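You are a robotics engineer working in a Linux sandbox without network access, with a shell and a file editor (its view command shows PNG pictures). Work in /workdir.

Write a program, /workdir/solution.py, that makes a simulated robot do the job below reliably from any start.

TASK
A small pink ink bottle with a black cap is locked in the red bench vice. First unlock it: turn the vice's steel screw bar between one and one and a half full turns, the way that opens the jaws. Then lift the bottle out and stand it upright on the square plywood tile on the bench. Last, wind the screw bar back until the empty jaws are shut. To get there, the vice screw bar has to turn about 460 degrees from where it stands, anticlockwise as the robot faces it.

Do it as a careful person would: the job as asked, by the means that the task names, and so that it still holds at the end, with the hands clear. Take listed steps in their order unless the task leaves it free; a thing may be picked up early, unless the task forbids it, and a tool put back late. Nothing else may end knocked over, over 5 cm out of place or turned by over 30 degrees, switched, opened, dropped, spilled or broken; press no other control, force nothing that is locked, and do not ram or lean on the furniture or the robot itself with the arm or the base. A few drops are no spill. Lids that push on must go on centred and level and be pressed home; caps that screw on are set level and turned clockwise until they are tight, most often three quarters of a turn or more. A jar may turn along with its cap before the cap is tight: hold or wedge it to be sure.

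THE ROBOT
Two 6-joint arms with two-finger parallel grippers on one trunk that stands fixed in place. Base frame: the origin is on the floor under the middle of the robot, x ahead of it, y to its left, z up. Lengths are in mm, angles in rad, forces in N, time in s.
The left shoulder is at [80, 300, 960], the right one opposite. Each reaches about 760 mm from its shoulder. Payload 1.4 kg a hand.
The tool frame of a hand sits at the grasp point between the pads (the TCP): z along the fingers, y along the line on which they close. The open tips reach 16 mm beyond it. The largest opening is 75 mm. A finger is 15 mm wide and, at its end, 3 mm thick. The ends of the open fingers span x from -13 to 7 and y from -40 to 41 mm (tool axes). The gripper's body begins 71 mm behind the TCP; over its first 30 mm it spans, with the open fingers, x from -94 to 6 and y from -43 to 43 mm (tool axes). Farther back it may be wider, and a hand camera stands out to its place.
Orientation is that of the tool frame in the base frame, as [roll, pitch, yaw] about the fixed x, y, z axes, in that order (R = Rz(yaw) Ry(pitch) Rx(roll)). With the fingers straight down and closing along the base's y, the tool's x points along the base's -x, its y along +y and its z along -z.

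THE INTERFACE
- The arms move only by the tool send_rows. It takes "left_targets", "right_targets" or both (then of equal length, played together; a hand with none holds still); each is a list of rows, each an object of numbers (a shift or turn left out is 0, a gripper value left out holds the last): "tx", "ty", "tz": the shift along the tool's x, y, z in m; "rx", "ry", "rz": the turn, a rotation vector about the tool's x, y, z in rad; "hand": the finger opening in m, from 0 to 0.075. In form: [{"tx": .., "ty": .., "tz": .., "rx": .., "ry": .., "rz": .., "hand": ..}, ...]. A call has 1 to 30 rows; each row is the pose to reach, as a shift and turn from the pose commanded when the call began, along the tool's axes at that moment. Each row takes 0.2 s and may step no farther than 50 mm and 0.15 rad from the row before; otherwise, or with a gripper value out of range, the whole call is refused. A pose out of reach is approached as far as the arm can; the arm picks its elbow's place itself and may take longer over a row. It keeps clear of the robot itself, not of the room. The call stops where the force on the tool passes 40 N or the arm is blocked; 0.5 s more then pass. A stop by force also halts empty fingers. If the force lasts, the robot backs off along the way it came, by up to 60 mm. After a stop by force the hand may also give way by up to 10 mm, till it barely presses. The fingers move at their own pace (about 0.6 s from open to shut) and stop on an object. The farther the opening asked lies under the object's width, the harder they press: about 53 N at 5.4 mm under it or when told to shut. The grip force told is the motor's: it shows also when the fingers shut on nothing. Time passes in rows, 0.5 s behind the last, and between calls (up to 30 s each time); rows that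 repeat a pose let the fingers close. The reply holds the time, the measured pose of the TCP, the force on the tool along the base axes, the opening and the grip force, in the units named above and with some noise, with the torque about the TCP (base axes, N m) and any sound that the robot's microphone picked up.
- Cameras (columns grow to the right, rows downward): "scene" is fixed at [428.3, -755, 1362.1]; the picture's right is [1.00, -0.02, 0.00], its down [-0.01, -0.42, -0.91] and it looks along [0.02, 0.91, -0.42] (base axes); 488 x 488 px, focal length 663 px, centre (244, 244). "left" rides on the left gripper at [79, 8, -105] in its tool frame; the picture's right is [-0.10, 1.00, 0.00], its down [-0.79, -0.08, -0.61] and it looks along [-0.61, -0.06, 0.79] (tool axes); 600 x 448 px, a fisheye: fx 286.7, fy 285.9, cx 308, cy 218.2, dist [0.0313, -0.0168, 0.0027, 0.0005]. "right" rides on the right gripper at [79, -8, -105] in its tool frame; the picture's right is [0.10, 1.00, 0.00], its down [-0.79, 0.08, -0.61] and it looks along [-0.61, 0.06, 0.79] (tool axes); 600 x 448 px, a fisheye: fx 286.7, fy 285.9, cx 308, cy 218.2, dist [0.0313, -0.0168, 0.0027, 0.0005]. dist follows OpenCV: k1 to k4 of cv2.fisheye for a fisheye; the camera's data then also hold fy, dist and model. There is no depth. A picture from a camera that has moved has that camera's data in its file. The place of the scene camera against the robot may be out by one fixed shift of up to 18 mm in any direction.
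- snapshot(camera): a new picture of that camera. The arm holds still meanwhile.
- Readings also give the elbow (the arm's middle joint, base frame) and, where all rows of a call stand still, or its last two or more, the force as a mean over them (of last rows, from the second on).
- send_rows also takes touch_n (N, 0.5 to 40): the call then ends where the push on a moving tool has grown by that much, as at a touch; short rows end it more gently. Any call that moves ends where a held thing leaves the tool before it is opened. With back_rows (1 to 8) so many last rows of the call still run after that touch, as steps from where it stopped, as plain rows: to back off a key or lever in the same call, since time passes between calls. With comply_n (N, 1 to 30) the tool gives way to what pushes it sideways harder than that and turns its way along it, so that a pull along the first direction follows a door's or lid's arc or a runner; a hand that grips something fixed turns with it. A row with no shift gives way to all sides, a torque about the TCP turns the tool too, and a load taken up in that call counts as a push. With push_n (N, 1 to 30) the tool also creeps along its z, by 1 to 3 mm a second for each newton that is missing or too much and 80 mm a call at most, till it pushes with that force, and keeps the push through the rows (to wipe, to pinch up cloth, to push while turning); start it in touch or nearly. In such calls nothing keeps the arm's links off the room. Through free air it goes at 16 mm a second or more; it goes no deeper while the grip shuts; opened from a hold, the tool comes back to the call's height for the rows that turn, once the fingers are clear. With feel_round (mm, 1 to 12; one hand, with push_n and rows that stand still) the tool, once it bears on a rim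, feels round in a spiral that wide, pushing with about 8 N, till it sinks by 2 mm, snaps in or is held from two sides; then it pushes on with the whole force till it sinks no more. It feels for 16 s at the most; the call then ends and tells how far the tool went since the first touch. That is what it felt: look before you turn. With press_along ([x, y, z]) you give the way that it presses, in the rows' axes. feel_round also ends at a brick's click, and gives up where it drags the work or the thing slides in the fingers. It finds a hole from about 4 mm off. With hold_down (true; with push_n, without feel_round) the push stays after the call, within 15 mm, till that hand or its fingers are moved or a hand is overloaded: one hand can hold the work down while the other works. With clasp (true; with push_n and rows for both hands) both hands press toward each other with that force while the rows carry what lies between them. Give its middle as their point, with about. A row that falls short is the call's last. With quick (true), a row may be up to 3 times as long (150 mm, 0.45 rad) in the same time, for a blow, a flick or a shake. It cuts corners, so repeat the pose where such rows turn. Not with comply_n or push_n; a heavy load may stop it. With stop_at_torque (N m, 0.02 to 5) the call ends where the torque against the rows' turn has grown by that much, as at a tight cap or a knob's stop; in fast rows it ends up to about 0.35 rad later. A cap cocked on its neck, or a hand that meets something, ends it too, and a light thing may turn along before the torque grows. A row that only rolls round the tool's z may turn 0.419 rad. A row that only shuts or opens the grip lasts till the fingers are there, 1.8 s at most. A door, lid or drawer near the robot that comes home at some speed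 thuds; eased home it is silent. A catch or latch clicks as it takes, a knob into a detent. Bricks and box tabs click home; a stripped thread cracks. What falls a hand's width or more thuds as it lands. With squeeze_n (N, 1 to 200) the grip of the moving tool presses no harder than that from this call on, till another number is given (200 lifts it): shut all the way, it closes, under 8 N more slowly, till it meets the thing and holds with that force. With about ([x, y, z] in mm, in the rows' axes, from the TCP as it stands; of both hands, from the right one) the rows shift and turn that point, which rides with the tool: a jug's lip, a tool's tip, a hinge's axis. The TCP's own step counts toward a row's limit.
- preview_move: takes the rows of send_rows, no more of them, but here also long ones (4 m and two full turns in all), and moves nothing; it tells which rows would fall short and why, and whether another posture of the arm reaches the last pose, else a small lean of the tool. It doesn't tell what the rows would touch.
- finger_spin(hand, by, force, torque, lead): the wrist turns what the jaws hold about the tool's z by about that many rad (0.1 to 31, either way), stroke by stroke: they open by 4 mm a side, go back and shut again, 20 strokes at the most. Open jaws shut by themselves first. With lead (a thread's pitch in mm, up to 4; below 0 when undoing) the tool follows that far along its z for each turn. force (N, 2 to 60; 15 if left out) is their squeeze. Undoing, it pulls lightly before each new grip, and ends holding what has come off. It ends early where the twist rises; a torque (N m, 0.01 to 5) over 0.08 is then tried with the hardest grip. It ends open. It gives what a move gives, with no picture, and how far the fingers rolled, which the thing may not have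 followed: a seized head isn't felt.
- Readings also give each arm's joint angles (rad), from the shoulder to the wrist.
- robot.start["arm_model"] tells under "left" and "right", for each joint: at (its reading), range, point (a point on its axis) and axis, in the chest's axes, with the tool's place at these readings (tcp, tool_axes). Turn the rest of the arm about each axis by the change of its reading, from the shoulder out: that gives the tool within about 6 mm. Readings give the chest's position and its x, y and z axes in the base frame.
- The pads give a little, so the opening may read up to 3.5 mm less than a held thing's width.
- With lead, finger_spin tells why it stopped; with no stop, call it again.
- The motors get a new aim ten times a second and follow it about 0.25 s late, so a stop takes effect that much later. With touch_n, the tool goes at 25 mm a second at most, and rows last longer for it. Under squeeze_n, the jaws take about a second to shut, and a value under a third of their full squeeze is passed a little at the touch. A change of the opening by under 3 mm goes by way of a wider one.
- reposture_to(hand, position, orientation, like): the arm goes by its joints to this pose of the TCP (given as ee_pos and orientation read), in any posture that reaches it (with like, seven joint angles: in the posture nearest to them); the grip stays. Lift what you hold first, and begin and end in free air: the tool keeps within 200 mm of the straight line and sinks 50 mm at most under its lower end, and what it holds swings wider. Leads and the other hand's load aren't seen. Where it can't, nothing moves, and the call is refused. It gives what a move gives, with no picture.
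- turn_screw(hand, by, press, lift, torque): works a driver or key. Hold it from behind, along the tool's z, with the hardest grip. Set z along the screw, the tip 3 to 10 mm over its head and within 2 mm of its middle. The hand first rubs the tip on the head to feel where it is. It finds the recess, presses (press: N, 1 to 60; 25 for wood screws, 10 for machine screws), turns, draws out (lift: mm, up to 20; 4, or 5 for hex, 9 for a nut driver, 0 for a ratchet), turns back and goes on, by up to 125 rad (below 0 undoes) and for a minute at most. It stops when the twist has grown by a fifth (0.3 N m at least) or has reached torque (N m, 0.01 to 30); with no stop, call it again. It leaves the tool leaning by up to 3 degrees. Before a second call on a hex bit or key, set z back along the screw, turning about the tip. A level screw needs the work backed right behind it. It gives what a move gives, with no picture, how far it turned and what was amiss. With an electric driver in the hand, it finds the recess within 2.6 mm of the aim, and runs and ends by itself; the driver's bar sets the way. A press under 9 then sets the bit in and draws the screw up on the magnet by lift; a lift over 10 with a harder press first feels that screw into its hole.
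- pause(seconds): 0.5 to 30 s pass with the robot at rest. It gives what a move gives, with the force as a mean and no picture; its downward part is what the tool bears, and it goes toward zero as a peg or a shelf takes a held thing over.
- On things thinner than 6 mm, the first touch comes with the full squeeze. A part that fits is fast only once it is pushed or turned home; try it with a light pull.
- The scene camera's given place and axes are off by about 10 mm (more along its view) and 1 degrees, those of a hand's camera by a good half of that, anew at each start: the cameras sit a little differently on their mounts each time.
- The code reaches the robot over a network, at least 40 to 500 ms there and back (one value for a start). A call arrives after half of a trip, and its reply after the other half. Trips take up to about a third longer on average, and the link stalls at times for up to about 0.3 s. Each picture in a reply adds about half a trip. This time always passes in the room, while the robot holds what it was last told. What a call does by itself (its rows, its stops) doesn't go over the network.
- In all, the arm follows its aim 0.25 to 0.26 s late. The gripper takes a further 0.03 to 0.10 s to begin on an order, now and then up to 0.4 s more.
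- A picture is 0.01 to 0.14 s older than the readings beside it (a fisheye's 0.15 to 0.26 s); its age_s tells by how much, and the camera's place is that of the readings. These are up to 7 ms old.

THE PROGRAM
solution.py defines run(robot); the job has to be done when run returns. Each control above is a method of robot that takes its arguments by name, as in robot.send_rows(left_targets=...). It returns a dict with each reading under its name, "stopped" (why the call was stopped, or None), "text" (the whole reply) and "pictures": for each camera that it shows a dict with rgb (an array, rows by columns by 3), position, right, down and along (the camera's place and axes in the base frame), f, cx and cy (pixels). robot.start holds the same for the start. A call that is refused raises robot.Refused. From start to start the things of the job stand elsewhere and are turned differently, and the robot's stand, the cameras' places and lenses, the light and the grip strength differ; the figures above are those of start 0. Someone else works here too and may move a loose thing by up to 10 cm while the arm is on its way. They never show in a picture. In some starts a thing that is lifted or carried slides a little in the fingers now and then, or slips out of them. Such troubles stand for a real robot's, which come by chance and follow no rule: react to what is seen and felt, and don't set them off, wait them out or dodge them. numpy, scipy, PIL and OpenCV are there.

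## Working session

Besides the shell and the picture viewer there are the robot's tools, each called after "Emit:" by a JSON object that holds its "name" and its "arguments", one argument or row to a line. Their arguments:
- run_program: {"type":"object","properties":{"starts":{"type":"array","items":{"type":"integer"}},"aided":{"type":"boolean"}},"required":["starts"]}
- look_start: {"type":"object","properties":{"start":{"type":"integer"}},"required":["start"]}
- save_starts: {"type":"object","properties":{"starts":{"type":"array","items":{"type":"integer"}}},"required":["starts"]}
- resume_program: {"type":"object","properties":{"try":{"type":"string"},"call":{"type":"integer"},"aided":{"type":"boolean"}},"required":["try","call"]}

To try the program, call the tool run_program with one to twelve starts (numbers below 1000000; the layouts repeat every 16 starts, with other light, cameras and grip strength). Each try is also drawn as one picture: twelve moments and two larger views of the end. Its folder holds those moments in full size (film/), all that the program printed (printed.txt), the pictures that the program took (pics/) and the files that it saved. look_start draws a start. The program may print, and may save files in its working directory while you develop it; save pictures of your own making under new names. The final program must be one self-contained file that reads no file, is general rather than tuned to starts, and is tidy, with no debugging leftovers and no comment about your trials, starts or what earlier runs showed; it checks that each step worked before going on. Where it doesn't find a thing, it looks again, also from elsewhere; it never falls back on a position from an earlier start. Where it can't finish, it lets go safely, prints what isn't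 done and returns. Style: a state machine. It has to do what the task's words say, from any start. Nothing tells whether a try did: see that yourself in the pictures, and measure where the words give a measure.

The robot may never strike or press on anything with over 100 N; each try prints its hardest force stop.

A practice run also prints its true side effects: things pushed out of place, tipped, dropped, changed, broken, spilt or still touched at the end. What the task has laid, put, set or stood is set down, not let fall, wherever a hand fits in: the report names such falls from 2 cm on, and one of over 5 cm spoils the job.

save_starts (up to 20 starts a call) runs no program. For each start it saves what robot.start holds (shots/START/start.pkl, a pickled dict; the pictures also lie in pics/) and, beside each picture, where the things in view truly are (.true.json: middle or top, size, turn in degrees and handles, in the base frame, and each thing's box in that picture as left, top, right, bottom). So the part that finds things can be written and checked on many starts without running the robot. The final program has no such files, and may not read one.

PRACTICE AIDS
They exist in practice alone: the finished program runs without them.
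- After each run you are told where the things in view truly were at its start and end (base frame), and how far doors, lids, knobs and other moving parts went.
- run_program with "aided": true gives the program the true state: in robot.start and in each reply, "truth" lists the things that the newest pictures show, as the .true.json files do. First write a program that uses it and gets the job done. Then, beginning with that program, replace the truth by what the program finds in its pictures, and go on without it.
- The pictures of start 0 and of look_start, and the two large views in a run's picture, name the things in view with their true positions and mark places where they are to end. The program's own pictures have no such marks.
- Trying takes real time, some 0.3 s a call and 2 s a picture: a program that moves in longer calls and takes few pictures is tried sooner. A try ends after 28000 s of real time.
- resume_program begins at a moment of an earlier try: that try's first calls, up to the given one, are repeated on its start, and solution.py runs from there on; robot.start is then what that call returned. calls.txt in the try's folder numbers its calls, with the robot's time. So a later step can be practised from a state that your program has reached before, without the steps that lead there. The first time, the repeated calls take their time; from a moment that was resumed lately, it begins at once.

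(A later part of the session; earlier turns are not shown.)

```bash
cd /workdir && wc -l src/*.py && cat dev/build.sh && cat src/z_job.py
```

```text
   92 src/a_geometry.py
  148 src/b_shapes.py
  390 src/c_vision.py
  269 src/d_arm.py
  227 src/e_bench.py
  444 src/z_job.py
 1570 total
cd /workdir; cat src/[a-z]_*.py > solution.py; [ "$1" = final ] || cat dev/wrap.py $2 >> solution.py; python3 -m py_compile solution.py
# ---------------------------------------------------------------- the job

UNLOCK_TURN = 460 * DEG
STROKE_END = 92 * DEG       # the hand's roll at which a stroke ends
HUB_OPENING = 55.0
MOST_OFF = 34               # the farthest from the tile's middle that the bottle is stood


class Job:
    """The state machine. Each state is a method that returns the next state."""

    def __init__(self, robot):
        self.robot = robot
        self.errors = ArmErrors()
        self.arms = [Arm(robot, side, self.errors) for side in ("left", "right")]
        self.arm = None         # the arm that is out; the other one is parked
        self.winder = None      # the arm that turns the bar
        self.bench = None
        self.taker = None       # the arm that is to stand the bottle on the tile
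        self.allowance = 0      # how far from the tile's middle it may do so
        self.lost_tile = False
        self.unlocked = self.placed = self.jaws_shut = False

    def run(self):
        state, visits = self.find_vice, Counter()
        patience = {self.unlock: 12, self.carry: 20, self.shut: 45}
        try:
            self.calibrate_cameras()
            while state:
                visits[state] += 1
                if visits[state] > patience.get(state, 8):
                    raise Trouble(f"too many attempts at {state.__name__}")
                if sum(arm.stops for arm in self.arms) > 10:
                    raise Trouble("the arms keep being stopped")
                state = state()
        except (Trouble, self.robot.Refused) as trouble:
            steps = {"unlock the vice": self.unlocked, "stand the bottle on the tile": self.placed,
                     "shut the vice": self.jaws_shut}
            undone = "; ".join(step for step, done in steps.items() if not done)
            print(f"Stopped: {trouble}. Not done: {undone}.")
            self.let_go()
        self.use(None)

    # ------------------------------------------------------------ what the states share

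    def use(self, arm):
        """Make that arm the one that is out."""
        if self.arm not in (arm, None):
            self.travel(self.arm.stance(np.sign(self.arm.chain.foot[1]) * 20 * DEG))
        self.arm = arm

    def nearest_arms(self, point):
        return sorted(self.arms, key=lambda arm: arm.distance(point))

    def travel(self, goal):
        arm = self.arm
        arm.move(*self.bench.route(arm, goal) if self.bench else arm.way(arm.pose, goal), step=35)

    def calibrate_cameras(self):
        """Park both arms, and find how each camera sits from its view of the fingers."""
        for arm in self.arms:
            arm.move(arm.stance(arm.bearing(arm.pose[:3, 3])), step=30, opening=Arm.WIDE)
            views, mount = [arm.picture()], None
            for yaw in (20, 40, 30):
                arm.move(arm.stance(np.sign(arm.chain.foot[1]) * yaw * DEG), step=35)
                views.append(arm.picture())
                mount = find_mount(views, Arm.WIDE)
                if mount is not None:
                    arm.mount = mount
                    break

    def register(self, view, gap_spread=0.3):
        """Correct a view's pose by the vice in it; gives the fit, or None if there is none."""
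        bench, fits = self.bench, []
        for rough in (False, True):
            fits.append(fit_vice(view, bench.vice, bench.gap, bench.bar_angle, gap_spread, rough))
            if fits[-1].share > 0.8:
                break
        fit = max(fits, key=lambda each: each.matched)
        if fit.matched < 120 or fit.share < 0.6:
            return None
        view.pose = bench.vice @ inverse(fit.pose) @ view.pose
        return fit

    def look(self):
        """A picture by the hand; where it shows the vice, it tells where the hand truly is."""
        arm, view = self.arm, self.arm.look()
        if arm.load is not None:
            view.hide(place(arm.pose @ arm.load, BOTTLE_BODY.corners), 4)
        fit = self.register(view)
        if fit:
            arm.learn(view.pose, 4 * fit.covariance[:6, :6])
            view.pose = arm.pose @ arm.mount
        return view

    def look_at(self, arm, target, height=230):
        self.use(arm)
        self.travel(Bench.vantage(arm, target, height))
        if arm.opening < Arm.WIDE - 5:
            arm.grip(Arm.WIDE)
        return self.look()

    def look_at_vice(self, arm, height=210):
        return self.look_at(arm, place(self.bench.vice, [-self.bench.gap, 0, SLIDE_TOP]), height)

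    def look_from_scene(self):
        self.use(None)
        view = View(self.robot.snapshot(camera="scene")["pictures"]["scene"])
        if self.bench:
            self.register(view)
        return view

    def bench_points(self):
        """Points from whose views the bench can be searched."""
        points = place(self.bench.vice, box_corners([110], (300, 550, 120, -100), [0]))
        return [point for point in points if self.nearest_arms(point)[0].distance(point) < 850]

    def let_go(self):
        """Put down whatever is held, open the hand and draw it back."""
        arm = self.arm
        if arm is not None:
            if arm.load is not None:
                arm.sink(160)
            arm.grip(HUB_OPENING)
            arm.move(backed(arm.pose, 50, 15))

    # ------------------------------------------------------------ the vice

    def find_vice(self):
        def views():
            yield self.look_from_scene()
            for yaw, arm in itertools.product((0, 35 * DEG, -35 * DEG), self.arms):
                self.use(arm)
                self.travel(arm.stance(yaw))
                yield arm.look()

        fit = next(filter(None, map(find_vice, views())), None)
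        if fit is None:
            raise Trouble("the vice is nowhere to be seen")
        self.bench = Bench(frame(rotation(bearing(fit.pose[:3, 0]) * UP),
                                 np.r_[fit.pose[:2, 3], BENCH_HEIGHT]))
        wrist = place(self.bench.vice, bar_middle(CLAMPED_GAP + 200))
        self.winder = max(self.arms,
                          key=lambda arm: heading(arm.bearing(wrist)) @ self.bench.vice[:3, 0])
        return self.survey

    def survey(self):
        """See the vice from close by, and how its bar stands."""
        for height in (210, 150, 270):
            view = self.look_at_vice(self.winder, height)
            angle = find_bar_angle(view, self.bench.vice, self.bench.gap)
            if angle is not None and self.errors.knows(self.winder.chain):
                self.bench.bar_angle = wrapped(angle, np.pi)
                self.bench.turn_bar(0.0)
                self.bench.bottle = self.bench.between_jaws
                return self.unlock
        raise Trouble("the screw bar can't be made out")

    def bar_surprise(self, view):
        """How much farther the bar has turned than is thought, or None if it isn't seen."""
        angle = find_bar_angle(view, self.bench.vice, self.bench.gap)
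        return None if angle is None else wrapped(angle - self.bench.bar_angle, np.pi)

    def hub_pose(self, rolls, back=0.0):
        pose = self.bench.at_hub(self.winder, rolls, back)
        if pose is None:
            raise Trouble("the screw bar is out of reach")
        return pose

    def stroke(self, turn):
        """Grip the bar at its hub and turn it by up to half a turn; tell by how much it stuck."""
        arm, bench = self.winder, self.bench
        ahead = np.sign(turn) * 12 * DEG
        roll = ahead + wrapped(TURN / 4 - bench.bar_angle - ahead, np.pi)
        turn = np.clip(turn, roll - STROKE_END, roll + STROKE_END)

        self.use(arm)
        ready = self.hub_pose([roll, STROKE_END, -STROKE_END], 27)
        if np.linalg.norm(arm.pose[:3, 3] - ready[:3, 3]) > 25:
            self.travel(self.hub_pose([np.copysign(60 * DEG, roll)], 70))
            self.look()
            arm.move(self.hub_pose([arm.joints[5], roll], 27))
        arm.roll(roll - arm.joints[5])
        arm.move(self.hub_pose([roll], 27), opening=HUB_OPENING)
        surprise = self.bar_surprise(self.look())
        if surprise is not None and abs(surprise) > 20 * DEG:
            bench.turn_bar(surprise)
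            return 0.0

        pose = self.hub_pose([roll, roll - turn])
        arm.move(pose, step=10)
        arm.settle(pose, 3)
        arm.grip(0)
        stuck = 0.0
        if abs(arm.opening - 2 * HUB_RADIUS - 2) < 6:
            done = -arm.roll(-turn, 0.35 if bench.gap > 4 else 0.15)
            bench.turn_bar(done)
            roll, stuck = roll - done, abs(turn - done)
        arm.grip(HUB_OPENING)
        arm.move(self.hub_pose([roll, STROKE_END, -STROKE_END], 27), step=14)
        return stuck

    def check_bar(self):
        """Draw back from the hub and see how far the bar has come; gives the view."""
        self.arm.move(self.hub_pose([self.arm.joints[5]], 65))
        for height in (210, 150, 270):
            view = self.look_at_vice(self.winder, height)
            surprise = self.bar_surprise(view)
            if surprise is not None:
                self.bench.turn_bar(surprise)
                return view
        raise Trouble("the screw bar can't be made out")

    def unlock(self):
        self.stroke(UNLOCK_TURN - self.bench.turned)
        return self.unlock if UNLOCK_TURN - self.bench.turned > 12 * DEG else self.check_unlocked

    def check_unlocked(self):
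        self.check_bar()
        if abs(UNLOCK_TURN - self.bench.turned) > 25 * DEG:
            return self.unlock
        self.unlocked = True
        return self.find_bottle

    def shut(self):
        self.stroke(-self.bench.gap / SCREW_LEAD * TURN - 10 * DEG)
        return self.shut if self.bench.gap > 0.5 else self.check_shut

    def check_shut(self):
        """The jaws are shut if they look it and the bar goes no farther."""
        self.check_bar()
        before = self.bench.turned
        self.stroke(-30 * DEG)
        fit = self.register(self.check_bar(), 4)
        if before - self.bench.turned > 15 * DEG:
            return self.check_shut
        if fit and fit.gap > 5:
            raise Trouble("the screw bar goes no farther, though the jaws are open")
        self.jaws_shut = True
        return self.check_placed

    # ------------------------------------------------------------ the bottle

    def find_bottle(self):
        bench = self.bench

        def views():
            if bench.bottle_in_vice:
                yield self.look_at_vice(self.arm)
            yield self.look_at(self.arm, np.r_[bench.bottle[:2, 3], BENCH_HEIGHT], 280)
            yield self.look_from_scene()
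            for point in self.bench_points():
                yield self.look_at(self.nearest_arms(point)[0], point, 300)
            for arm in self.arms:
                yield self.look_at_vice(arm, 280)

        for view in views():
            found = bench.see_bottle(view)
            if found.score > BOTTLE_SEEN:
                bench.bottle = found.pose
                return self.find_tile
        raise Trouble("the bottle is nowhere to be seen")

    def see_tile(self, view, around, span):
        """Note where the tile is, if the view shows it."""
        found = self.bench.see_tile(view, around, span)
        if found.score > TILE_SEEN:
            self.bench.tile = found.pose
        return found.score > TILE_SEEN

    def find_tile(self):
        bench = self.bench

        def places():
            if bench.tile is not None:
                yield bench.tile[:3, 3]
            found = bench.see_tile(self.look_from_scene(), np.array([600, 0]), 450)
            if found.score > TILE_SEEN:
                yield found.pose[:3, 3]
            yield from self.bench_points()

        for rank, height in ((0, 270), (1, 200)):
            for point in places():
                arm = self.nearest_arms(point)[rank]
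                if arm.distance(point) < 900 and self.see_tile(self.look_at(arm, point, height),
                                                               point, 220):
                    return self.plan
        raise Trouble("the tile is nowhere to be seen")

    def plan(self):
        """Choose the arm that lifts the bottle and the one that stands it on the tile."""
        bench, tile = self.bench, self.bench.tile[:3, 3]
        load = inverse(holding(hand_axes(0, 29 * DEG), COLLAR_GRIP, 0))
        givers, choices = [arm for arm in self.arms if bench.grasp(arm)], []
        for taker in self.arms:
            stand = bench.stand(taker, load, tile, MOST_OFF)
            for giver in givers if stand else ():
                cost = max(stand.short, 13) + 8 * (taker is not giver) + taker.distance(tile) / 100
                choices.append((cost, giver, taker, stand.short))
        if not choices:
            raise Trouble("the bottle or the tile is out of reach")
        _, giver, self.taker, short = min(choices, key=lambda choice: choice[0])
        self.allowance = min(max(short + 12, 22, self.allowance + 3), MOST_OFF)
        view = self.look_at(giver, tile - 70 * heading(giver.bearing(tile)), 290)
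        self.see_tile(view, tile, 150)
        bench.see_bare_spots(view)
        if giver is not self.taker and not bench.spare_spots(giver, self.taker):
            raise Trouble("there is no room to pass the bottle from hand to hand")
        return self.pick

    def pick(self):
        """Close in on the bottle, looking again on the way, and lift it by its collar."""
        arm, bench = self.arm, self.bench
        for back in (None, 70, 35):
            if back is None:
                view = self.look_at(arm, place(bench.bottle, -30 * UP), 190)
            else:
                self.travel(backed(grasp.pose, back, 15))
                view = self.look()
            if back is None or not bench.bottle_in_vice:
                found = bench.see_bottle(view)
                if found.score < BOTTLE_SEEN:
                    return self.find_bottle
                bench.bottle = found.pose
            grasp = bench.grasp(arm)
            if grasp is None:
                return self.plan
        arm.move(backed(grasp.pose, 25, 10), opening=34)
        arm.settle(backed(grasp.pose, 25, 10))
        arm.move(backed(grasp.pose, 2, 3), step=8)
        arm.settle(grasp.pose)
        arm.grip(0)
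        if abs(arm.opening - 2 * COLLAR_RADIUS) > 4:
            arm.grip(40)
            arm.move(backed(grasp.pose, 60, 20))
            return self.find_bottle
        arm.load = grasp.load
        arm.move(grasp.lifted, step=12)
        arm.settle(grasp.lifted, 5)
        return self.carry

    def still_held(self):
        """See how the bottle sits in the fingers; if it is gone, draw the open hand away."""
        arm = self.arm
        view, guess = arm.look(), arm.pose @ arm.load
        freedoms = np.kron(np.diag([5, 6 * DEG]), guess[:3, :3].T)[:5]
        guesses = [shifted(guess, -slip * guess[:3, 2]) for slip in (0, 8, 16)]
        found = fit_bottle(view, guesses, freedoms)
        self.bench.bottle = guess
        if arm.opening < 4:
            arm.load = None
            arm.move(backed(arm.pose, 60, 30), opening=Arm.WIDE)
        elif found.score > BOTTLE_SEEN:
            self.bench.bottle = refine_bottle(view, found.pose, [6] * 3 + [8 * DEG] * 3)
            arm.load = inverse(arm.pose) @ self.bench.bottle
        return arm.load is not None

    def choose_stand(self):
        """The pose that stands the bottle on the tile, or else where it can be gripped anew."""
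        arm, bench = self.arm, self.bench
        spots = [(bench.tile[:3, 3], self.allowance)] if arm is self.taker else []
        for spot, short in spots + [(spot, 16) for spot in bench.spare_spots(arm, self.taker)]:
            stand = bench.stand(arm, arm.load, spot, short)
            if stand:
                return stand.pose
        raise Trouble("there is no place in reach to stand the bottle")

    def carry(self):
        """Bring the bottle to just before its place."""
        arm, bench = self.arm, self.bench
        if not self.still_held():
            return self.find_bottle
        base = place(bench.bottle, BOTTLE_BASE)
        on_flat = bench.on_top(base, 25) and not MOST_OFF < bench.off_tile(base) < 62
        if arm.opening < 1.5 * COLLAR_RADIUS and on_flat and bench.bottle[2, 2] > np.cos(15 * DEG):
            return self.set_down    # it hangs by its nozzle and needs a new grip
        goal = self.choose_stand()
        if not arm.carry(bench.way_over(arm, shifted(goal, -50 * heading(bearing(goal[:3, 2]))))):
            return self.carry
        return self.check_tile if arm is self.taker and self.allowance else self.aim

    def check_tile(self):
        """See whether the tile still lies before the hand; if it is gone, put the bottle aside."""
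        arm, bench, tile = self.arm, self.bench, self.bench.tile
        seen = self.see_tile(self.look(), tile[:3, 3], 130)
        if not seen:
            before, yaw = arm.pose, bearing(arm.pose[:3, 2])
            aside = shifted(before, 75 * heading(yaw + TURN / 4) - 60 * heading(yaw))
            if not arm.carry(bench.way_over(arm, aside)):
                return self.carry
            seen = self.see_tile(self.look(), tile[:3, 3], 130)
            if not arm.carry(bench.way_over(arm, before)):
                return self.carry
        if not seen and not self.lost_tile:
            self.lost_tile, self.allowance = True, 0
            return self.carry
        if bench.off_tile(tile[:3, 3]) > 22:
            return self.carry
        bench.tile = tile   # the view from above was truer than these flat ones
        return self.aim

    def aim(self):
        arm = self.arm
        if not self.still_held():
            return self.find_bottle
        above = self.bench.within_reach(arm, shifted(self.choose_stand(), 18 * UP))
        if np.linalg.norm(above[:3, 3] - arm.pose[:3, 3]) > 85:
            return self.carry
        arm.move(above, step=8)
        arm.settle(above, 2.5)
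        return self.set_down

    def set_down(self):
        arm = self.arm
        if not arm.sink(45):
            return self.carry
        if not self.still_held():
            return self.find_bottle
        if not self.bench.bottle_stands:
            return self.carry
        arm.grip(45)
        arm.load = None
        arm.move(backed(arm.pose, 60, 15), step=12)
        return self.check_placed

    def check_placed(self):
        """See whether the bottle stands on the tile; this is done again at the very end."""
        bench, self.placed = self.bench, False
        view = self.look_at(self.arm, np.r_[bench.bottle[:2, 3], BENCH_HEIGHT + 20])
        found = bench.see_bottle(view)
        if found.score < BOTTLE_SEEN:
            return self.find_bottle
        bench.bottle = found.pose
        if not self.see_tile(view, bench.tile[:3, 3], 150):
            return self.find_tile
        foot = view.on_level(view.project(place(bench.bottle, BOTTLE_BASE)), bench.tile[2, 3])
        if not bench.bottle_stands or bench.off_tile(foot) > self.allowance + 2:
            return self.plan
        self.placed, self.allowance = True, MOST_OFF
        return None if self.jaws_shut else self.shut


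def run(robot):
    Job(robot).run()
```

```bash
cd /workdir && cat src/e_bench.py
```

```text
# ---------------------------------------------------------------- planning

HUB_GRIP = np.array([0.0, 0.0, 9.0])        # where the bar's middle is to lie in the tool frame
COLLAR_GRIP = np.array([2.5, 0.0, 4.0])     # where the collar's middle is to lie
CARRY_HEIGHT = 24.0                         # of the bottle's base over whatever it passes

Grasp = namedtuple("Grasp", "pose lifted load")
Stand = namedtuple("Stand", "pose short")


def holding(axes, grip, point):
    """The tool's pose with these axes that brings its point `grip` to a point."""
    return frame(axes, point - axes @ grip)


def backed(pose, back, up=0.0):
    return shifted(pose, up * UP - back * pose[:3, 2])


class Bench:
    """What is known of the things on the bench, and the hand poses that follow from it."""

    def __init__(self, vice):
        self.vice = vice
        self.bar_angle = self.turned = 0.0
        self.bottle = self.tile = None
        self.bare_spots = []
        self.turn_bar(0.0)

    def turn_bar(self, angle):
        """Note that the bar went anticlockwise by that much."""
        self.bar_angle += angle
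        self.turned += angle
        self.gap = max(CLAMPED_GAP + SCREW_LEAD * self.turned / TURN, 0.0)
        self.solids = vice_solids(self.gap, self.bar_angle)

    def local(self, points):
        return place(inverse(self.vice), points)

    def on_top(self, points, margin):
        """Whether the points lie over the bench, that far from its edge and from the vice."""
        x, y, _ = np.moveaxis(self.local(points), -1, 0)
        return ((x > BENCH_EDGE + margin) & (y > BENCH_END + margin)
                & ((x > 120 + margin) | (np.abs(y) > 85 + margin)))

    @property
    def between_jaws(self):
        """Where a bottle stands that has ridden with the moving jaw."""
        return frame(np.eye(3), place(self.vice, [CLAMPED_GAP / 2 - self.gap, 0, SLIDE_TOP])
                     - BOTTLE_BASE)

    @property
    def bottle_in_vice(self):
        return self.local(self.bottle[:3, 3])[2] > SLIDE_TOP + COLLAR_HEIGHT - 25

    @property
    def bottle_stands(self):
        return self.bottle[2, 2] > np.cos(25 * DEG)

    def off_tile(self, point):
        """How far a point lies from the tile's middle, square to its sides."""
        return np.abs(place(inverse(self.tile), point)[:2]).max()

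    def clearance(self, poses, points, bottle=None):
        """How near the tool's points come to the vice, the bench or a bottle in these poses."""
        points = np.vstack([place(pose, points) for pose in poses])
        least = distance_to(self.solids + [BENCH_TOP], self.local(points)).min()
        if bottle is None:
            return least
        return min(least, distance_to([BOTTLE_BODY, BOTTLE_CAP],
                                      place(inverse(bottle), points)).min())

    def route(self, arm, goal):
        """The poses by which an empty hand goes to a goal without touching anything."""
        start, points = arm.pose, np.vstack([HAND_POINTS, finger_points(arm.opening)])
        leave, arrive = (arm.stance(arm.bearing(pose[:3, 3])) for pose in (start, goal))
        needed = min(self.clearance([start, goal], points, self.bottle), 45) - 4
        routes = []
        for stops in ([goal], [arrive, goal], [leave, goal], [leave, arrive, goal]):
            poses = [pose for leg in zip([start] + stops, stops) for pose in arm.way(*leg)]
            routes.append((self.clearance(poses, points, self.bottle), poses))
            if routes[-1][0] > needed:
                break
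        return max(routes, key=lambda route: route[0])[1]

    @staticmethod
    def vantage(arm, target, height):
        """A pose from which the hand's camera looks down on a target from that height."""
        yaw = arm.bearing(target)
        for back in np.arange(210, arm.distance(target) - 120, 25):
            pose = holding(hand_axes(yaw, np.arctan2(height, back) + 20 * DEG), arm.mount[:3, 3],
                           target - back * heading(yaw) + height * UP)
            if arm.reaches(pose, 0.1):
                return pose
        return arm.stance(yaw)

    def at_hub(self, arm, rolls, back=0.0):
        """The pose at the hub with the first of these rolls, as level as all allow, or None."""
        hub = place(self.vice, bar_middle(self.gap))
        for pitch in np.arange(0, 27, 2) * DEG:
            poses = [backed(holding(self.vice[:3, :3] @ hand_axes(0, pitch, roll), HUB_GRIP, hub),
                            back) for roll in rolls]
            if all(arm.reaches(pose, 0.07) for pose in poses):
                return poses[0]
        return None

    def grasp(self, arm):
        """How the arm can take the bottle by its collar, the camera toward the base, or None."""
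        toward = heading(arm.bearing(self.bottle[:3, 3]))
        if self.bottle_in_vice:
            lift, span = (JAW_TOP - SLIDE_TOP + 18) * UP, 40
        elif self.bottle_stands:
            lift, span = CARRY_HEIGHT * UP - 8 * toward, 40
        else:
            lift, span, toward = 90 * UP - 80 * toward, 80, -UP
        straight = bearing(toward @ self.bottle[:3, :3])
        best = 30 if arm.distance(self.tile[:3, 3]) > 745 else 22   # steeper, it reaches farther
        pitches = sorted((13, 17, 20, 23, 26, 29, 37, 46), key=lambda pitch: abs(pitch - best))
        for pitch, yaw in itertools.product(pitches, sorted(range(-span, span + 1, 10), key=abs)):
            in_hand = holding(hand_axes(straight + yaw * DEG, pitch * DEG), COLLAR_GRIP, 0)
            pose = self.bottle @ in_hand
            if (self.clearance([pose, backed(pose, 30, 8)], HAND_POINTS) > 6
                    and self.clearance([pose], finger_points(30)) > -3
                    and arm.reaches(pose) and arm.reaches(shifted(pose, lift))):
                return Grasp(pose, shifted(pose, lift), inverse(in_hand))
        return None

    def stand(self, arm, load, spot, most_short):
        """How the arm can stand its load on a spot, or None.

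        It aims a little short, since it gives way forward as it bears down. At the end of
        its reach it stays shorter still, and lets the bottle lean less than would topple it.
        """
        yaw, up = arm.bearing(spot), load[:3, 2]
        across = unit(np.cross(up, UP))
        upright = np.array([np.cross(across, up), across, up])
        choices = itertools.product(range(4, most_short + 1, 3), np.arange(-17.5, 18, 2.5))
        for short, lean in sorted(choices, key=lambda each: np.hypot(each[0] - 2, each[1])):
            axes = rotation(yaw * UP) @ rotation([0, -lean * DEG, 0]) @ upright
            base = spot - short * heading(yaw) + BOTTLE_RADIUS * abs(lean) * DEG * UP
            pose = holding(axes, place(load, BOTTLE_BASE), base)
            if self.clearance([pose], HAND_POINTS) > 4 and arm.reaches(pose):
                return Stand(pose, short)
        return None

    @staticmethod
    def within_reach(arm, pose):
        """The pose, or failing that one that is flatter and nearer to the arm."""
        toward = heading(arm.bearing(pose[:3, 3]))
        for _ in range(40):
            if arm.reaches(pose):
                break
            flatten = 1.5 * DEG if pose[2, 2] < -np.sin(14 * DEG) else 0
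            pose = nudged(pose, np.r_[-3 * toward, flatten * np.cross(toward, UP)])
        return pose

    def way_over(self, arm, goal):
        """The poses by which a load goes straight to over a goal, low over what lies between."""
        def gap(pose):
            return min(self.clearance([pose], points),
                       distance_to([TILE], place(inverse(self.tile) @ pose, points)).min())

        points = np.vstack([HAND_POINTS, finger_points(arm.opening),
                            place(arm.load, BOTTLE_BODY.corners)])
        start = shifted(arm.pose, (goal - arm.pose)[2, 3] * UP)
        poses = [start] + steps_between(start, goal, 20)
        rises = [next(rise for rise in itertools.count(0, 2)
                      if gap(shifted(pose, rise * UP)) > CARRY_HEIGHT) for pose in poses]
        return [self.within_reach(arm, shifted(pose, max(rises[max(i - 1, 0):i + 2]) * UP))
                for i, pose in enumerate(poses)]

    def spare_spots(self, giver, taker):
        """Where the bottle can wait for a new grip: in both arms' reach, else nearest to one."""
        def awkwardness(spot):
            reach = max(giver.distance(spot) - 15, taker.distance(spot), 670)
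            return reach - min(self.local(spot)[0], 50) / 4 + self.local(spot)[1] / 30

        spots = [spot for spot in self.bare_spots if self.off_tile(spot) > TILE_SIDE]
        return [min(spots, key=key) for key in (awkwardness, giver.distance) if spots]

    def see_bare_spots(self, view):
        spots = place(self.vice, box_corners(np.arange(54, 200, 6) + BENCH_EDGE,
                                             np.arange(165, 700, 15), [0]))
        pixels = view.project(spots[:, None] + box_corners(*[np.arange(-35, 36, 7)] * 2, [0]))
        self.bare_spots = spots[sample(view.wood * view.free, pixels).mean(1) > 0.97]

    def see_tile(self, view, around, span):
        """Search a view for the tile; where it lay last, less of it needs to show."""
        def expected(points, yaw):
            scores = self.on_top(points, 35) - 1.0
            if self.tile is not None:
                off = np.linalg.norm(points - self.tile[:3, 3], axis=-1)
                aligned = abs(wrapped(yaw - bearing(self.tile[:3, 0]), TURN / 4)) < 6 * DEG
                scores += 0.12 * (off < 20) * aligned - 0.1 * (off > 140)
            return scores

        for solid in self.solids:
            view.hide(place(self.vice, solid.corners), 2)
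        for solid in (BOTTLE_BODY, BOTTLE_CAP):
            view.hide(place(self.bottle, solid.corners), 2)
        return find_tile(view, around, span, expected)

    def see_bottle_in_vice(self, view):
        """Only its top shows over the jaws, and on its own that looks a little too high."""
        freedoms = np.c_[self.vice[:3, :2].T * [[6], [12]], np.zeros((2, 3))]
        found = fit_bottle(view, shifted(self.between_jaws, 2.5 * UP), freedoms, lowest=-14)
        return Found(shifted(found.pose, -2.5 * UP), found.score)

    def see_bottle(self, view):
        """Search a view for the bottle: in the vice, or standing or lying on the bench."""
        standing, lying = [], []
        for pixel, band in itertools.product(blobs(view.pinkness * view.free > 0.5, 6)[:10],
                                             (LABEL_FOOT / 2, LABEL_TOP + 5)):
            tipped = [rotation(yaw * UP) @ rotation([0, TURN / 4, 0])
                      for yaw in np.arange(24) * TURN / 24]
            for guesses, height, turns in ((standing, band, [np.eye(3)]),
                                           (lying, BOTTLE_RADIUS, tipped)):
                point = view.on_level(pixel, BENCH_HEIGHT + TILE_HEIGHT / 2 + height)
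                if point is not None and self.on_top(point, -20) and np.hypot(*point[:2]) < 1100:
                    guesses += [holding(axes, BOTTLE_BASE + band * UP, point) for axes in turns]
        freedoms = np.diag([12, 12, 6, 0, 0, 10 * DEG])
        found = max(fit_bottle(view, standing, freedoms[:3]),
                    fit_bottle(view, lying, freedoms[[0, 1, 2, 5]]), key=lambda each: each.score)
        if found.score < BOTTLE_SEEN:
            return self.see_bottle_in_vice(view)
        spread = [15, 15, 10, DEG, DEG, 10 * DEG]
        return Found(refine_bottle(view, found.pose, spread), found.score)
```

```bash
cd /workdir && cat src/c_vision.py
```

```text
# ---------------------------------------------------------------- seeing

class View:
    """A picture with its lens, its camera's pose and a mask of the pixels that can be used."""

    def __init__(self, picture):
        self.rgb = cv2.GaussianBlur(np.asarray(picture["rgb"], np.float32), (0, 0), 0.7)
        self.focal = np.array([picture["f"], picture.get("fy", picture["f"])])
        self.centre = np.array([picture["cx"], picture["cy"]]) - 0.5
        self.fisheye = picture.get("dist")
        axes = np.array([picture["right"], picture["down"], picture["along"]]).T
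        self.pose = frame(Rotation.from_matrix(axes).as_matrix(), picture["position"])

        rows, columns = np.indices(self.rgb.shape[:2])
        self.free = np.zeros(rows.shape, np.float32)
        self.free[2:-2, 2:-2] = 1
        self.free[np.hypot(columns - self.centre[0], rows - self.centre[1])
                  > 1.05 * self.focal[0]] = 0

        red, green, blue = np.moveaxis(np.log(self.rgb + 10), 2, 0)
        self.redness = np.clip((red - green - 0.8 * np.abs(green - blue) - 0.1) / 0.5, 0, 1)
        self.wood = ((green - blue > 0.15) & (red - green > -0.12) & (red - green < 0.6)
                     & (self.rgb[..., 0] > 60)).astype(np.float32)
        self.paleness = (red + green + 2 * blue) / 4
        self.rosiness = 0.55 * red + 0.5 * blue - green
        self.pinkness = np.clip(np.minimum(red - green - 0.2, 1.5 * (blue - green) - 0.1) * 4, 0, 1)
        self.darkness = np.clip((75 - self.rgb.max(2)) / 35, 0, 1)

    def _bend(self, angle):
        if self.fisheye is None:
            return np.tan(np.minimum(angle, 1.5))
        return angle * np.polyval([*self.fisheye[::-1], 1], angle ** 2)

    def project(self, points):
        local = place(inverse(self.pose), points)
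        radius = np.hypot(local[..., 0], local[..., 1]) + 1e-9
        scale = self._bend(np.arctan2(radius, local[..., 2])) / radius
        return self.centre + self.focal * local[..., :2] * scale[..., None]

    def rays(self, pixels):
        flat = (pixels - self.centre) / self.focal
        radius = np.linalg.norm(flat, axis=-1, keepdims=True) + 1e-9
        angle = np.arctan(radius)
        if self.fisheye is not None:
            for _ in range(6):
                angle = angle + radius - self._bend(angle)
        local = np.concatenate([flat * np.sin(angle) / radius, np.cos(angle)], axis=-1)
        return local @ self.pose[:3, :3].T

    def on_level(self, pixel, height):
        """Where the pixel's ray comes down to that height, or None."""
        ray, origin = self.rays(pixel), self.pose[:3, 3]
        reach = (height - origin[2]) / (ray[2] + 1e-12)
        return origin + reach * ray if 0 < reach < 3000 else None

    def hide(self, corners, margin):
        """Mark the convex body with these corners as being in the way."""
        pairs = (corners[:, None] + corners[None]).reshape(-1, 3) / 2
        hull = cv2.convexHull(self.project(pairs).round().astype(np.int32))
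        cv2.fillConvexPoly(self.free, hull, 0)
        cv2.polylines(self.free, [hull], True, 0, 2 * margin)


def sample(image, pixels):
    grid = np.asarray(pixels, np.float32).reshape(len(pixels), -1, 2)
    values = cv2.remap(image, grid, None, cv2.INTER_LINEAR)
    return values.reshape(np.shape(pixels)[:-1] + image.shape[2:])


def blobs(mask, least_area):
    """Middles of the mask's patches, the largest first."""
    _, _, stats, middles = cv2.connectedComponentsWithStats(mask.astype(np.uint8))
    areas = stats[1:, cv2.CC_STAT_AREA]
    return [middles[1 + i] for i in np.argsort(-areas) if areas[i] >= least_area]


Outline = namedtuple("Outline", "points normals slides")
Fit = namedtuple("Fit", "pose gap covariance matched share")
Found = namedtuple("Found", "pose score")
BOTTLE_SEEN, TILE_SEEN = 0.33, 0.65     # the least scores at which they count as found


def edge_normals(view, points, tangents):
    along = view.project(points + 0.5 * tangents) - view.project(points)
    return unit(np.c_[along[:, 1], -along[:, 0]])


def outline(view, solids, pose, colours):
    """The visible points where these colours end, with the outward normals in the picture."""
    points = place(pose, np.vstack([s.points for s in solids]))
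    tangents = np.vstack([s.tangents for s in solids]) @ pose[:3, :3].T
    slides = np.concatenate([np.full(len(s.points), s.slides) for s in solids])
    pixels, normals = view.project(points), edge_normals(view, points, tangents)
    eye = place(inverse(pose), view.pose[:3, 3])
    sight = (points - view.pose[:3, 3]) @ pose[:3, :3]
    keep = np.flatnonzero((cast(solids, eye, unit(sight))[0] > np.linalg.norm(sight, axis=1) - 0.5)
                          & (sample(view.free, pixels) > 0.99))

    def covered(offset):
        rays = view.rays(pixels[keep] + offset * normals[keep]) @ pose[:3, :3]
        return np.isin(cast(solids, eye, rays)[1], colours)

    normals[keep[covered(0.15)]] *= -1
    for offset in (0.15, -0.15, 2.5, -2.5):
        keep = keep[covered(offset) == (offset < 0)]
    return Outline(points[keep], normals[keep], slides[keep])


def nearest_edges(view, inside, pixels, normals, reach):
    """Offsets along the normals at which the map `inside` falls, and whether it does.

    In a map with several channels any change counts as a fall.
    """
    steps = np.arange(-reach - 4, reach + 4.1, 0.5)
    line = pixels[:, None] + steps[:, None] * normals[:, None]
    fall = cv2.filter2D(sample(inside, line), -1, np.r_[np.ones(6), 0, -np.ones(6)][None] / 6)
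    if fall.ndim == 3:
        fall = np.linalg.norm(fall, axis=2)
    fall *= (np.abs(steps) <= reach) * sample(view.free, line)
    best = np.clip((fall * np.exp(-0.5 * (steps / reach) ** 2)).argmax(1), 5, len(steps) - 6)
    each = np.arange(len(best))
    colours = sample(view.rgb, line)
    contrast = colours[each, best + 5] - colours[each, best - 5]
    slope = np.gradient((colours * contrast[:, None]).sum(2), axis=1)
    slope *= np.abs(steps - steps[best, None]) <= 2
    weights = np.maximum(slope - slope.max(1, keepdims=True) / 2, 0) + 1e-9
    return weights @ steps / weights.sum(1), fall[each, best] > 0.3


def fit_outline(view, inside, outline_at, pose, gap, pivot, spread, reaches):
    """Move a model until its outline lies on the picture's edges.

    outline_at(pose, gap) gives the outline. spread is how far the model may be expected to
    shift (3 values), to turn about the pivot (3) and to change its gap (1).
    """
    start, start_gap, change = shifted(pose, -pivot), gap, np.zeros(7)
    stiffness = np.diag(1 / np.square(spread))
    for reach in reaches:
        points, normals, slides = outline_at(pose, gap)
        if len(points) < 20:
            return Fit(pose, gap, np.diag(np.square(spread)), 0, 0.0)
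        pixels = view.project(points)
        offsets, found = nearest_edges(view, inside, pixels, normals, reach)
        slope = np.stack([((view.project(points + 0.1 * axis) - pixels) * normals).sum(1) / 0.1
                          for axis in np.eye(3)], axis=1)
        jacobian = np.c_[slope, np.cross(points - pivot - change[:3], slope),
                         -(slope @ pose[:3, 0]) * slides]
        step = np.zeros(7)
        for tolerance in np.geomspace(reach, reach / 4, 6):
            misses = offsets - jacobian @ step
            weights = found / (1 + (misses / tolerance) ** 2) / (1 + tolerance) ** 2
            information = jacobian.T @ (weights[:, None] * jacobian) + stiffness
            step = np.linalg.solve(information,
                                   jacobian.T @ (weights * offsets) - stiffness @ change)
        change += step
        pose = frame(rotation(change[3:6]), pivot + change[:3]) @ start
        gap = start_gap + change[6]
    matched = found & (np.abs(offsets - jacobian @ step) < 1.2)
    return Fit(pose, gap, np.linalg.inv(information), int(matched.sum()), matched.mean())


def best_swing(view, inside, edge, span):
    """The turn about the camera that best lays an outline on the map, and its score."""
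    if len(edge.points) < 20:
        return np.eye(4), 0.0
    pixels, normals = view.project(edge.points[::2]), edge.normals[::2]
    shifts = np.array(list(itertools.product(np.arange(-span, span + 1, 3.0), repeat=2)))
    soft, moved = cv2.GaussianBlur(inside, (0, 0), 2), pixels + shifts[:, None]
    scores = (sample(soft, moved - 4 * normals) - sample(soft, moved + 4 * normals)).mean(1)
    middle = pixels.mean(0)
    turn = rotation(np.cross(view.rays(middle), view.rays(middle + shifts[scores.argmax()])))
    return frame(turn, view.pose[:3, 3] - turn @ view.pose[:3, 3]), scores.max()


def find_mount(views, opening):
    """The camera's true pose in the tool frame, from the fingers' outline, or None.

    The views' poses are the camera's nominal one in the tool frame.
    """
    points, tangents = [], []
    for side in (1, -1):
        corners = finger(FINGER_OUTLINE, side, opening)
        for start, end, count in zip(corners, corners[1:], (20, 4, 4, 10, 16)):
            margin = 1.2 * unit(end - start)
            points.append(np.linspace(start + margin, end - margin, count))
            tangents.append(np.tile(side * unit(end - start), (count, 1)))
    points = np.vstack(points)
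    nominal = views[0].pose
    normals = edge_normals(views[0], points, np.vstack(tangents))

    across, along = np.arange(-14, 14.1, 1.0), np.arange(-24, 24.1, 2.0)
    shifts = np.array(list(itertools.product(across, across, along))) @ nominal[:3, :3].T
    pixels, scores = views[0].project(points + shifts[:, None]), 0
    shades = [-4 * np.log(view.rgb.max(2) + 10) for view in views]
    for shade in shades:
        fall = sample(shade, pixels - 2.5 * normals) - sample(shade, pixels + 2.5 * normals)
        scores = scores + np.clip(fall, -0.2, 1.2).mean(1)
    guess = frame(np.eye(3), shifts[scores.argmax()])
    fits = [fit_outline(view, shade, lambda pose, _: Outline(place(pose, points), normals, 0),
                        guess, 0, nominal[:3, 3], [8] * 3 + [0.35 * DEG] * 3 + [1], (4, 3, 2))
            for view, shade in zip(views, shades)]
    twists = [twist_between(guess, fit.pose) for fit in fits
              if fit.share > max(0.7, max(f.share for f in fits) - 0.08)]
    return inverse(nudged(guess, np.mean(twists, axis=0))) @ nominal if twists else None


def fit_vice(view, pose, gap, bar_angle, gap_spread, rough):
    """Fit the vice near a pose; rough says that the camera may be off by several degrees."""
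    def red_outline(pose, gap):
        return outline(view, vice_solids(max(gap, 0), bar_angle), pose, [RED])

    reaches = (10, 6, 4, 3, 2)
    if rough:
        pose = best_swing(view, view.redness, red_outline(pose, gap), 60)[0] @ pose
        reaches = (16, 12) + reaches
    spread = [20] * 3 + [4 * DEG] * 3 + [gap_spread]
    return fit_outline(view, view.redness, red_outline, pose, gap, view.pose[:3, 3], spread,
                       reaches)


def find_vice(view):
    """Search a whole picture for the vice, which has its bar toward the robot."""
    solids, guesses = vice_solids(CLAMPED_GAP, 0), []
    patches = cv2.morphologyEx((view.redness > 0.5).astype(np.uint8), cv2.MORPH_CLOSE,
                               np.ones((9, 9), np.uint8))
    for pixel in blobs(patches, 150)[:8]:
        point = view.on_level(pixel, BENCH_HEIGHT + SLIDE_TOP)
        if point is None or np.hypot(*point[:2]) > 1200:
            continue
        for yaw in bearing(point) + np.arange(-90, 91, 12) * DEG:
            pose = frame(rotation(yaw * UP), point - SLIDE_TOP * UP)
            swing, score = best_swing(view, view.redness, outline(view, solids, pose, [RED]), 60)
            foot = view.on_level(view.project((swing @ pose)[:3, 3]), BENCH_HEIGHT)
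            if foot is not None:
                guesses.append((score, frame(pose[:3, :3], foot)))
    guesses.sort(key=lambda guess: -guess[0])
    fits = [fit_vice(view, pose, CLAMPED_GAP, 0, 1, True) for _, pose in guesses[:4]]
    fits = [fit for fit in fits if fit.matched > 120 and fit.share > 0.5
            and fit.pose[2, 2] > np.cos(12 * DEG)]
    return max(fits, key=lambda fit: fit.matched, default=None)


def find_bar_angle(view, vice, gap):
    """The screw bar's angle, up to half turns, or None: a grey strip between two edges."""
    hub, radii = bar_middle(gap), np.r_[-72:-21:2.0, 22:73:2.0]
    logs = np.log(view.rgb + 10)
    tint = logs.max(2) - logs.min(2)
    angles, scores = np.arange(0, 180, 1.5) * DEG, []
    for angle in angles:
        axis = vice[:3, :3] @ bar_direction(angle)
        middle = place(vice, hub) + np.outer(radii, axis)
        across = unit(np.cross(axis, middle[0] - view.pose[:3, 3]))
        offsets = BAR_RADIUS * np.array([-1.6, -0.55, 0, 0.55, 1.6])
        pixels = view.project(middle[:, None] + np.outer(offsets, across))
        colours, tints = sample(logs, pixels), sample(tint, pixels)
        edges = np.linalg.norm(colours[:, [0, 4]] - colours[:, [1, 3]], axis=2).min(1)
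        greyer = tints[:, [0, 4]].min(1) - tints[:, 1:4].min(1)
        votes = np.clip(edges / 0.25, 0, 1) + 2 * np.clip(greyer / 0.2, -1, 1)
        seen = sample(view.free, pixels).min(1)
        scores.append(votes @ seen / 3 / max(seen.sum(), len(radii) / 2))
    scores = np.array(scores)
    best = angles[scores.argmax()]
    apart = wrapped(angles - best, np.pi)
    if scores.max() < max(0.4, scores[np.abs(apart) > 15 * DEG].max() + 0.1):
        return None
    return best + np.average(apart, weights=np.maximum(scores - scores.max() + 0.1, 0))


def bottle_pattern():
    """Points (across, toward the eye, up) on and round the bottle, and their weights for
    pinkness, darkness and wood: as seen from the cap's end, and from the base's."""
    def contrast(these, those):
        return these / these.sum() - those / those.sum()

    shares = np.outer([-1, 1], [0.15, 0.45, 0.7, 0.85, 0.93, 1.05, 1.12, 1.25])
    height, across = np.reshape(np.meshgrid(np.arange(-5, BOTTLE_HEIGHT + 5, 2), shares), (2, -1))
    radius = np.interp(height, *BOTTLE_PROFILE.T)
    inside = (np.abs(across) < 1) & (height > 0) & (height < BOTTLE_HEIGHT)
    cap = height > CAP_FOOT
    bands = inside & ~cap & ((height < LABEL_FOOT) | (height > LABEL_TOP))
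    base = (np.abs(across) < 1) & (height < LABEL_FOOT)
    low, high = height < LABEL_FOOT + 6, (height > LABEL_TOP - 6) & (height < CAP_FOOT + 4)
    weights = [np.c_[0.6 * contrast(pink, near & ~pink),
                     0.25 * contrast(cap & inside, cap & ~inside), 0.15 * contrast(~inside, inside)]
               for pink, near in ((bands, low | high), (base, height < LABEL_TOP - 15))]
    points = np.c_[radius * across, radius * np.sqrt(np.maximum(1 - across ** 2, 0)), height]
    return points + BOTTLE_BASE, np.array(weights)


def fit_bottle(view, guesses, freedoms, lowest=-np.inf):
    """The bottle that matches the picture best near one of the guessed poses.

    freedoms are the twists by which a guess may be off. What lies under the height `lowest`
    of the bottle's frame is hidden.
    """
    pattern, weights = bottle_pattern()
    pattern, weights = pattern[pattern[:, 2] > lowest], weights[:, pattern[:, 2] > lowest]
    maps = np.dstack([view.pinkness, view.darkness, view.wood]) * view.free[..., None]

    def scores(collars, axes):
        to_eye = unit(view.pose[:3, 3] - collars)
        across = unit(np.cross(axes, to_eye))
        points = collars[:, None] + pattern @ np.stack([across, np.cross(across, axes), axes], 1)
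        from_base = ((axes * to_eye).sum(1) < -0.5).astype(int)
        votes = (sample(maps, view.project(points)) * weights[from_base]).sum((1, 2))
        return votes / np.maximum(weights[0], 0).sum()

    def refined(guess):
        random = np.random.default_rng(0)
        mean, covariance = np.zeros(len(freedoms)), np.eye(len(freedoms))
        for _ in range(8):
            trials = random.multivariate_normal(mean, covariance, 40 * len(freedoms))
            twists = trials @ freedoms
            axes = unit(guess[:3, 2] + np.cross(twists[:, 3:], guess[:3, 2]))
            values = scores(guess[:3, 3] + twists[:, :3], axes) - 0.003 * (trials ** 2).sum(1)
            best = trials[values >= np.percentile(values, 85)]
            covariance, mean = (best - mean).T @ (best - mean) / len(best), best.mean(0)
        return Found(nudged(guess, mean @ freedoms), values.max())

    guesses = np.reshape(guesses, (-1, 4, 4))
    if len(guesses) > 4:
        guesses = guesses[np.argsort(-scores(guesses[:, :3, 3], guesses[:, :3, 2]))[:4]]
    return max(map(refined, guesses), key=lambda found: found.score, default=Found(None, 0.0))


def refine_bottle(view, pose, spread):
    """Lay the bottle's flanks and the rims that face the camera on the picture's edges."""
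    def bottle_outline(pose, _):
        eye = place(inverse(pose), view.pose[:3, 3])
        points, tangents = [], []
        for height, side in itertools.product(np.r_[3:50:1.5, 65:73:1.5, 78:93:1.5], (1, -1)):
            radius = np.interp(height, *BOTTLE_PROFILE.T)
            around = bearing(eye) + side * np.arccos(min(radius / np.hypot(*eye[:2]), 1))
            points.append(radius * heading(around) + height * UP)
            tangents.append(UP)
        for height, around in itertools.product((0, LABEL_FOOT, LABEL_TOP, CAP_FOOT),
                                                bearing(eye) + np.linspace(-1, 1, 15)):
            points.append(np.interp(height, *BOTTLE_PROFILE.T) * heading(around) + height * UP)
            tangents.append(heading(around + TURN / 4))
        points = place(pose, points + BOTTLE_BASE)
        return Outline(points, edge_normals(view, points, tangents @ pose[:3, :3].T), 0)

    fit = fit_outline(view, 4 * np.log(view.rgb + 10), bottle_outline, pose, 0, pose[:3, 3],
                      [*spread, 1], (5, 4, 3, 3, 2))
    return fit.pose if fit.share > 0.55 else pose


def find_tile(view, around, span, expected):
    """The best square of the tile's size near a point: pale-edged, and rosier than the bench.

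    expected(points, yaw) is added to the score of a square that lies like that.
    """
    def mean(values, weights, box):
        share = cv2.blur(weights, box)
        return cv2.blur(values * weights, box) / (share + 1e-4), share

    cell = 2.25
    half = round(TILE_SIDE / 2 / cell)
    steps = np.arange(-span - TILE_SIDE, span + TILE_SIDE, cell)
    middle = np.r_[around[:2], BENCH_HEIGHT + TILE_HEIGHT]
    grid = np.stack([*np.meshgrid(steps, steps, indexing="ij"), np.zeros([len(steps)] * 2)], -1)
    best = Found(None, 0.0)
    for yaw in np.arange(0, 90, 3.75) * DEG:
        points = place(frame(rotation(yaw * UP), middle), grid)
        pixels = view.project(points)
        pale, rosy, wood = (sample(each, pixels) for each in (view.paleness, view.rosiness, view.wood))
        seen = cv2.erode(np.floor(sample(view.free, pixels) + 0.01), np.ones((5, 5), np.uint8))
        votes, shares = [], []
        for axis, order in ((0, 1), (1, -1)):
            rise = np.clip((np.roll(pale, -2, axis) - np.roll(pale, 2, axis)) / 0.08, -1, 1)
            edge, _ = mean(rise, seen, (2 * half - 5, 1)[::order])
            hue, share = mean(rosy, seen * wood, (2 * half - 7, 7)[::order])
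            for sign in (1, -1):
                near = cv2.dilate(sign * edge, np.ones((3, 3), np.uint8))
                sharp = np.roll(0.7 * near + 0.3 * sign * edge, sign * half, axis)
                inner, outer = (np.roll([hue, share], sign * (half + out), axis + 1) for out in (-6, 8))
                step = (inner[0] - outer[0]) / 0.025
                votes.append(0.45 * sharp + 0.55 * np.clip(np.minimum(step, 4 - step), -1, 1))
                shares.append(np.minimum(2 * np.minimum(inner[1], outer[1]), 1))
        votes, shares = np.array(votes), np.array(shares)
        scores = (0.7 * (votes * shares).sum(0) / np.maximum(shares.sum(0), 3)
                  + 0.3 * (votes + 1 - shares).min(0) * shares.max(0))
        scores += expected(points, yaw) - 2 * cv2.blur(seen * (1 - wood), (2 * half - 3,) * 2)
        scores[np.linalg.norm(grid, axis=2) > span + 20] = 0
        peak = np.unravel_index(scores.argmax(), scores.shape)
        if scores[peak] > best.score:
            best = Found(frame(rotation(yaw * UP), points[peak]), scores[peak])
    return best
```

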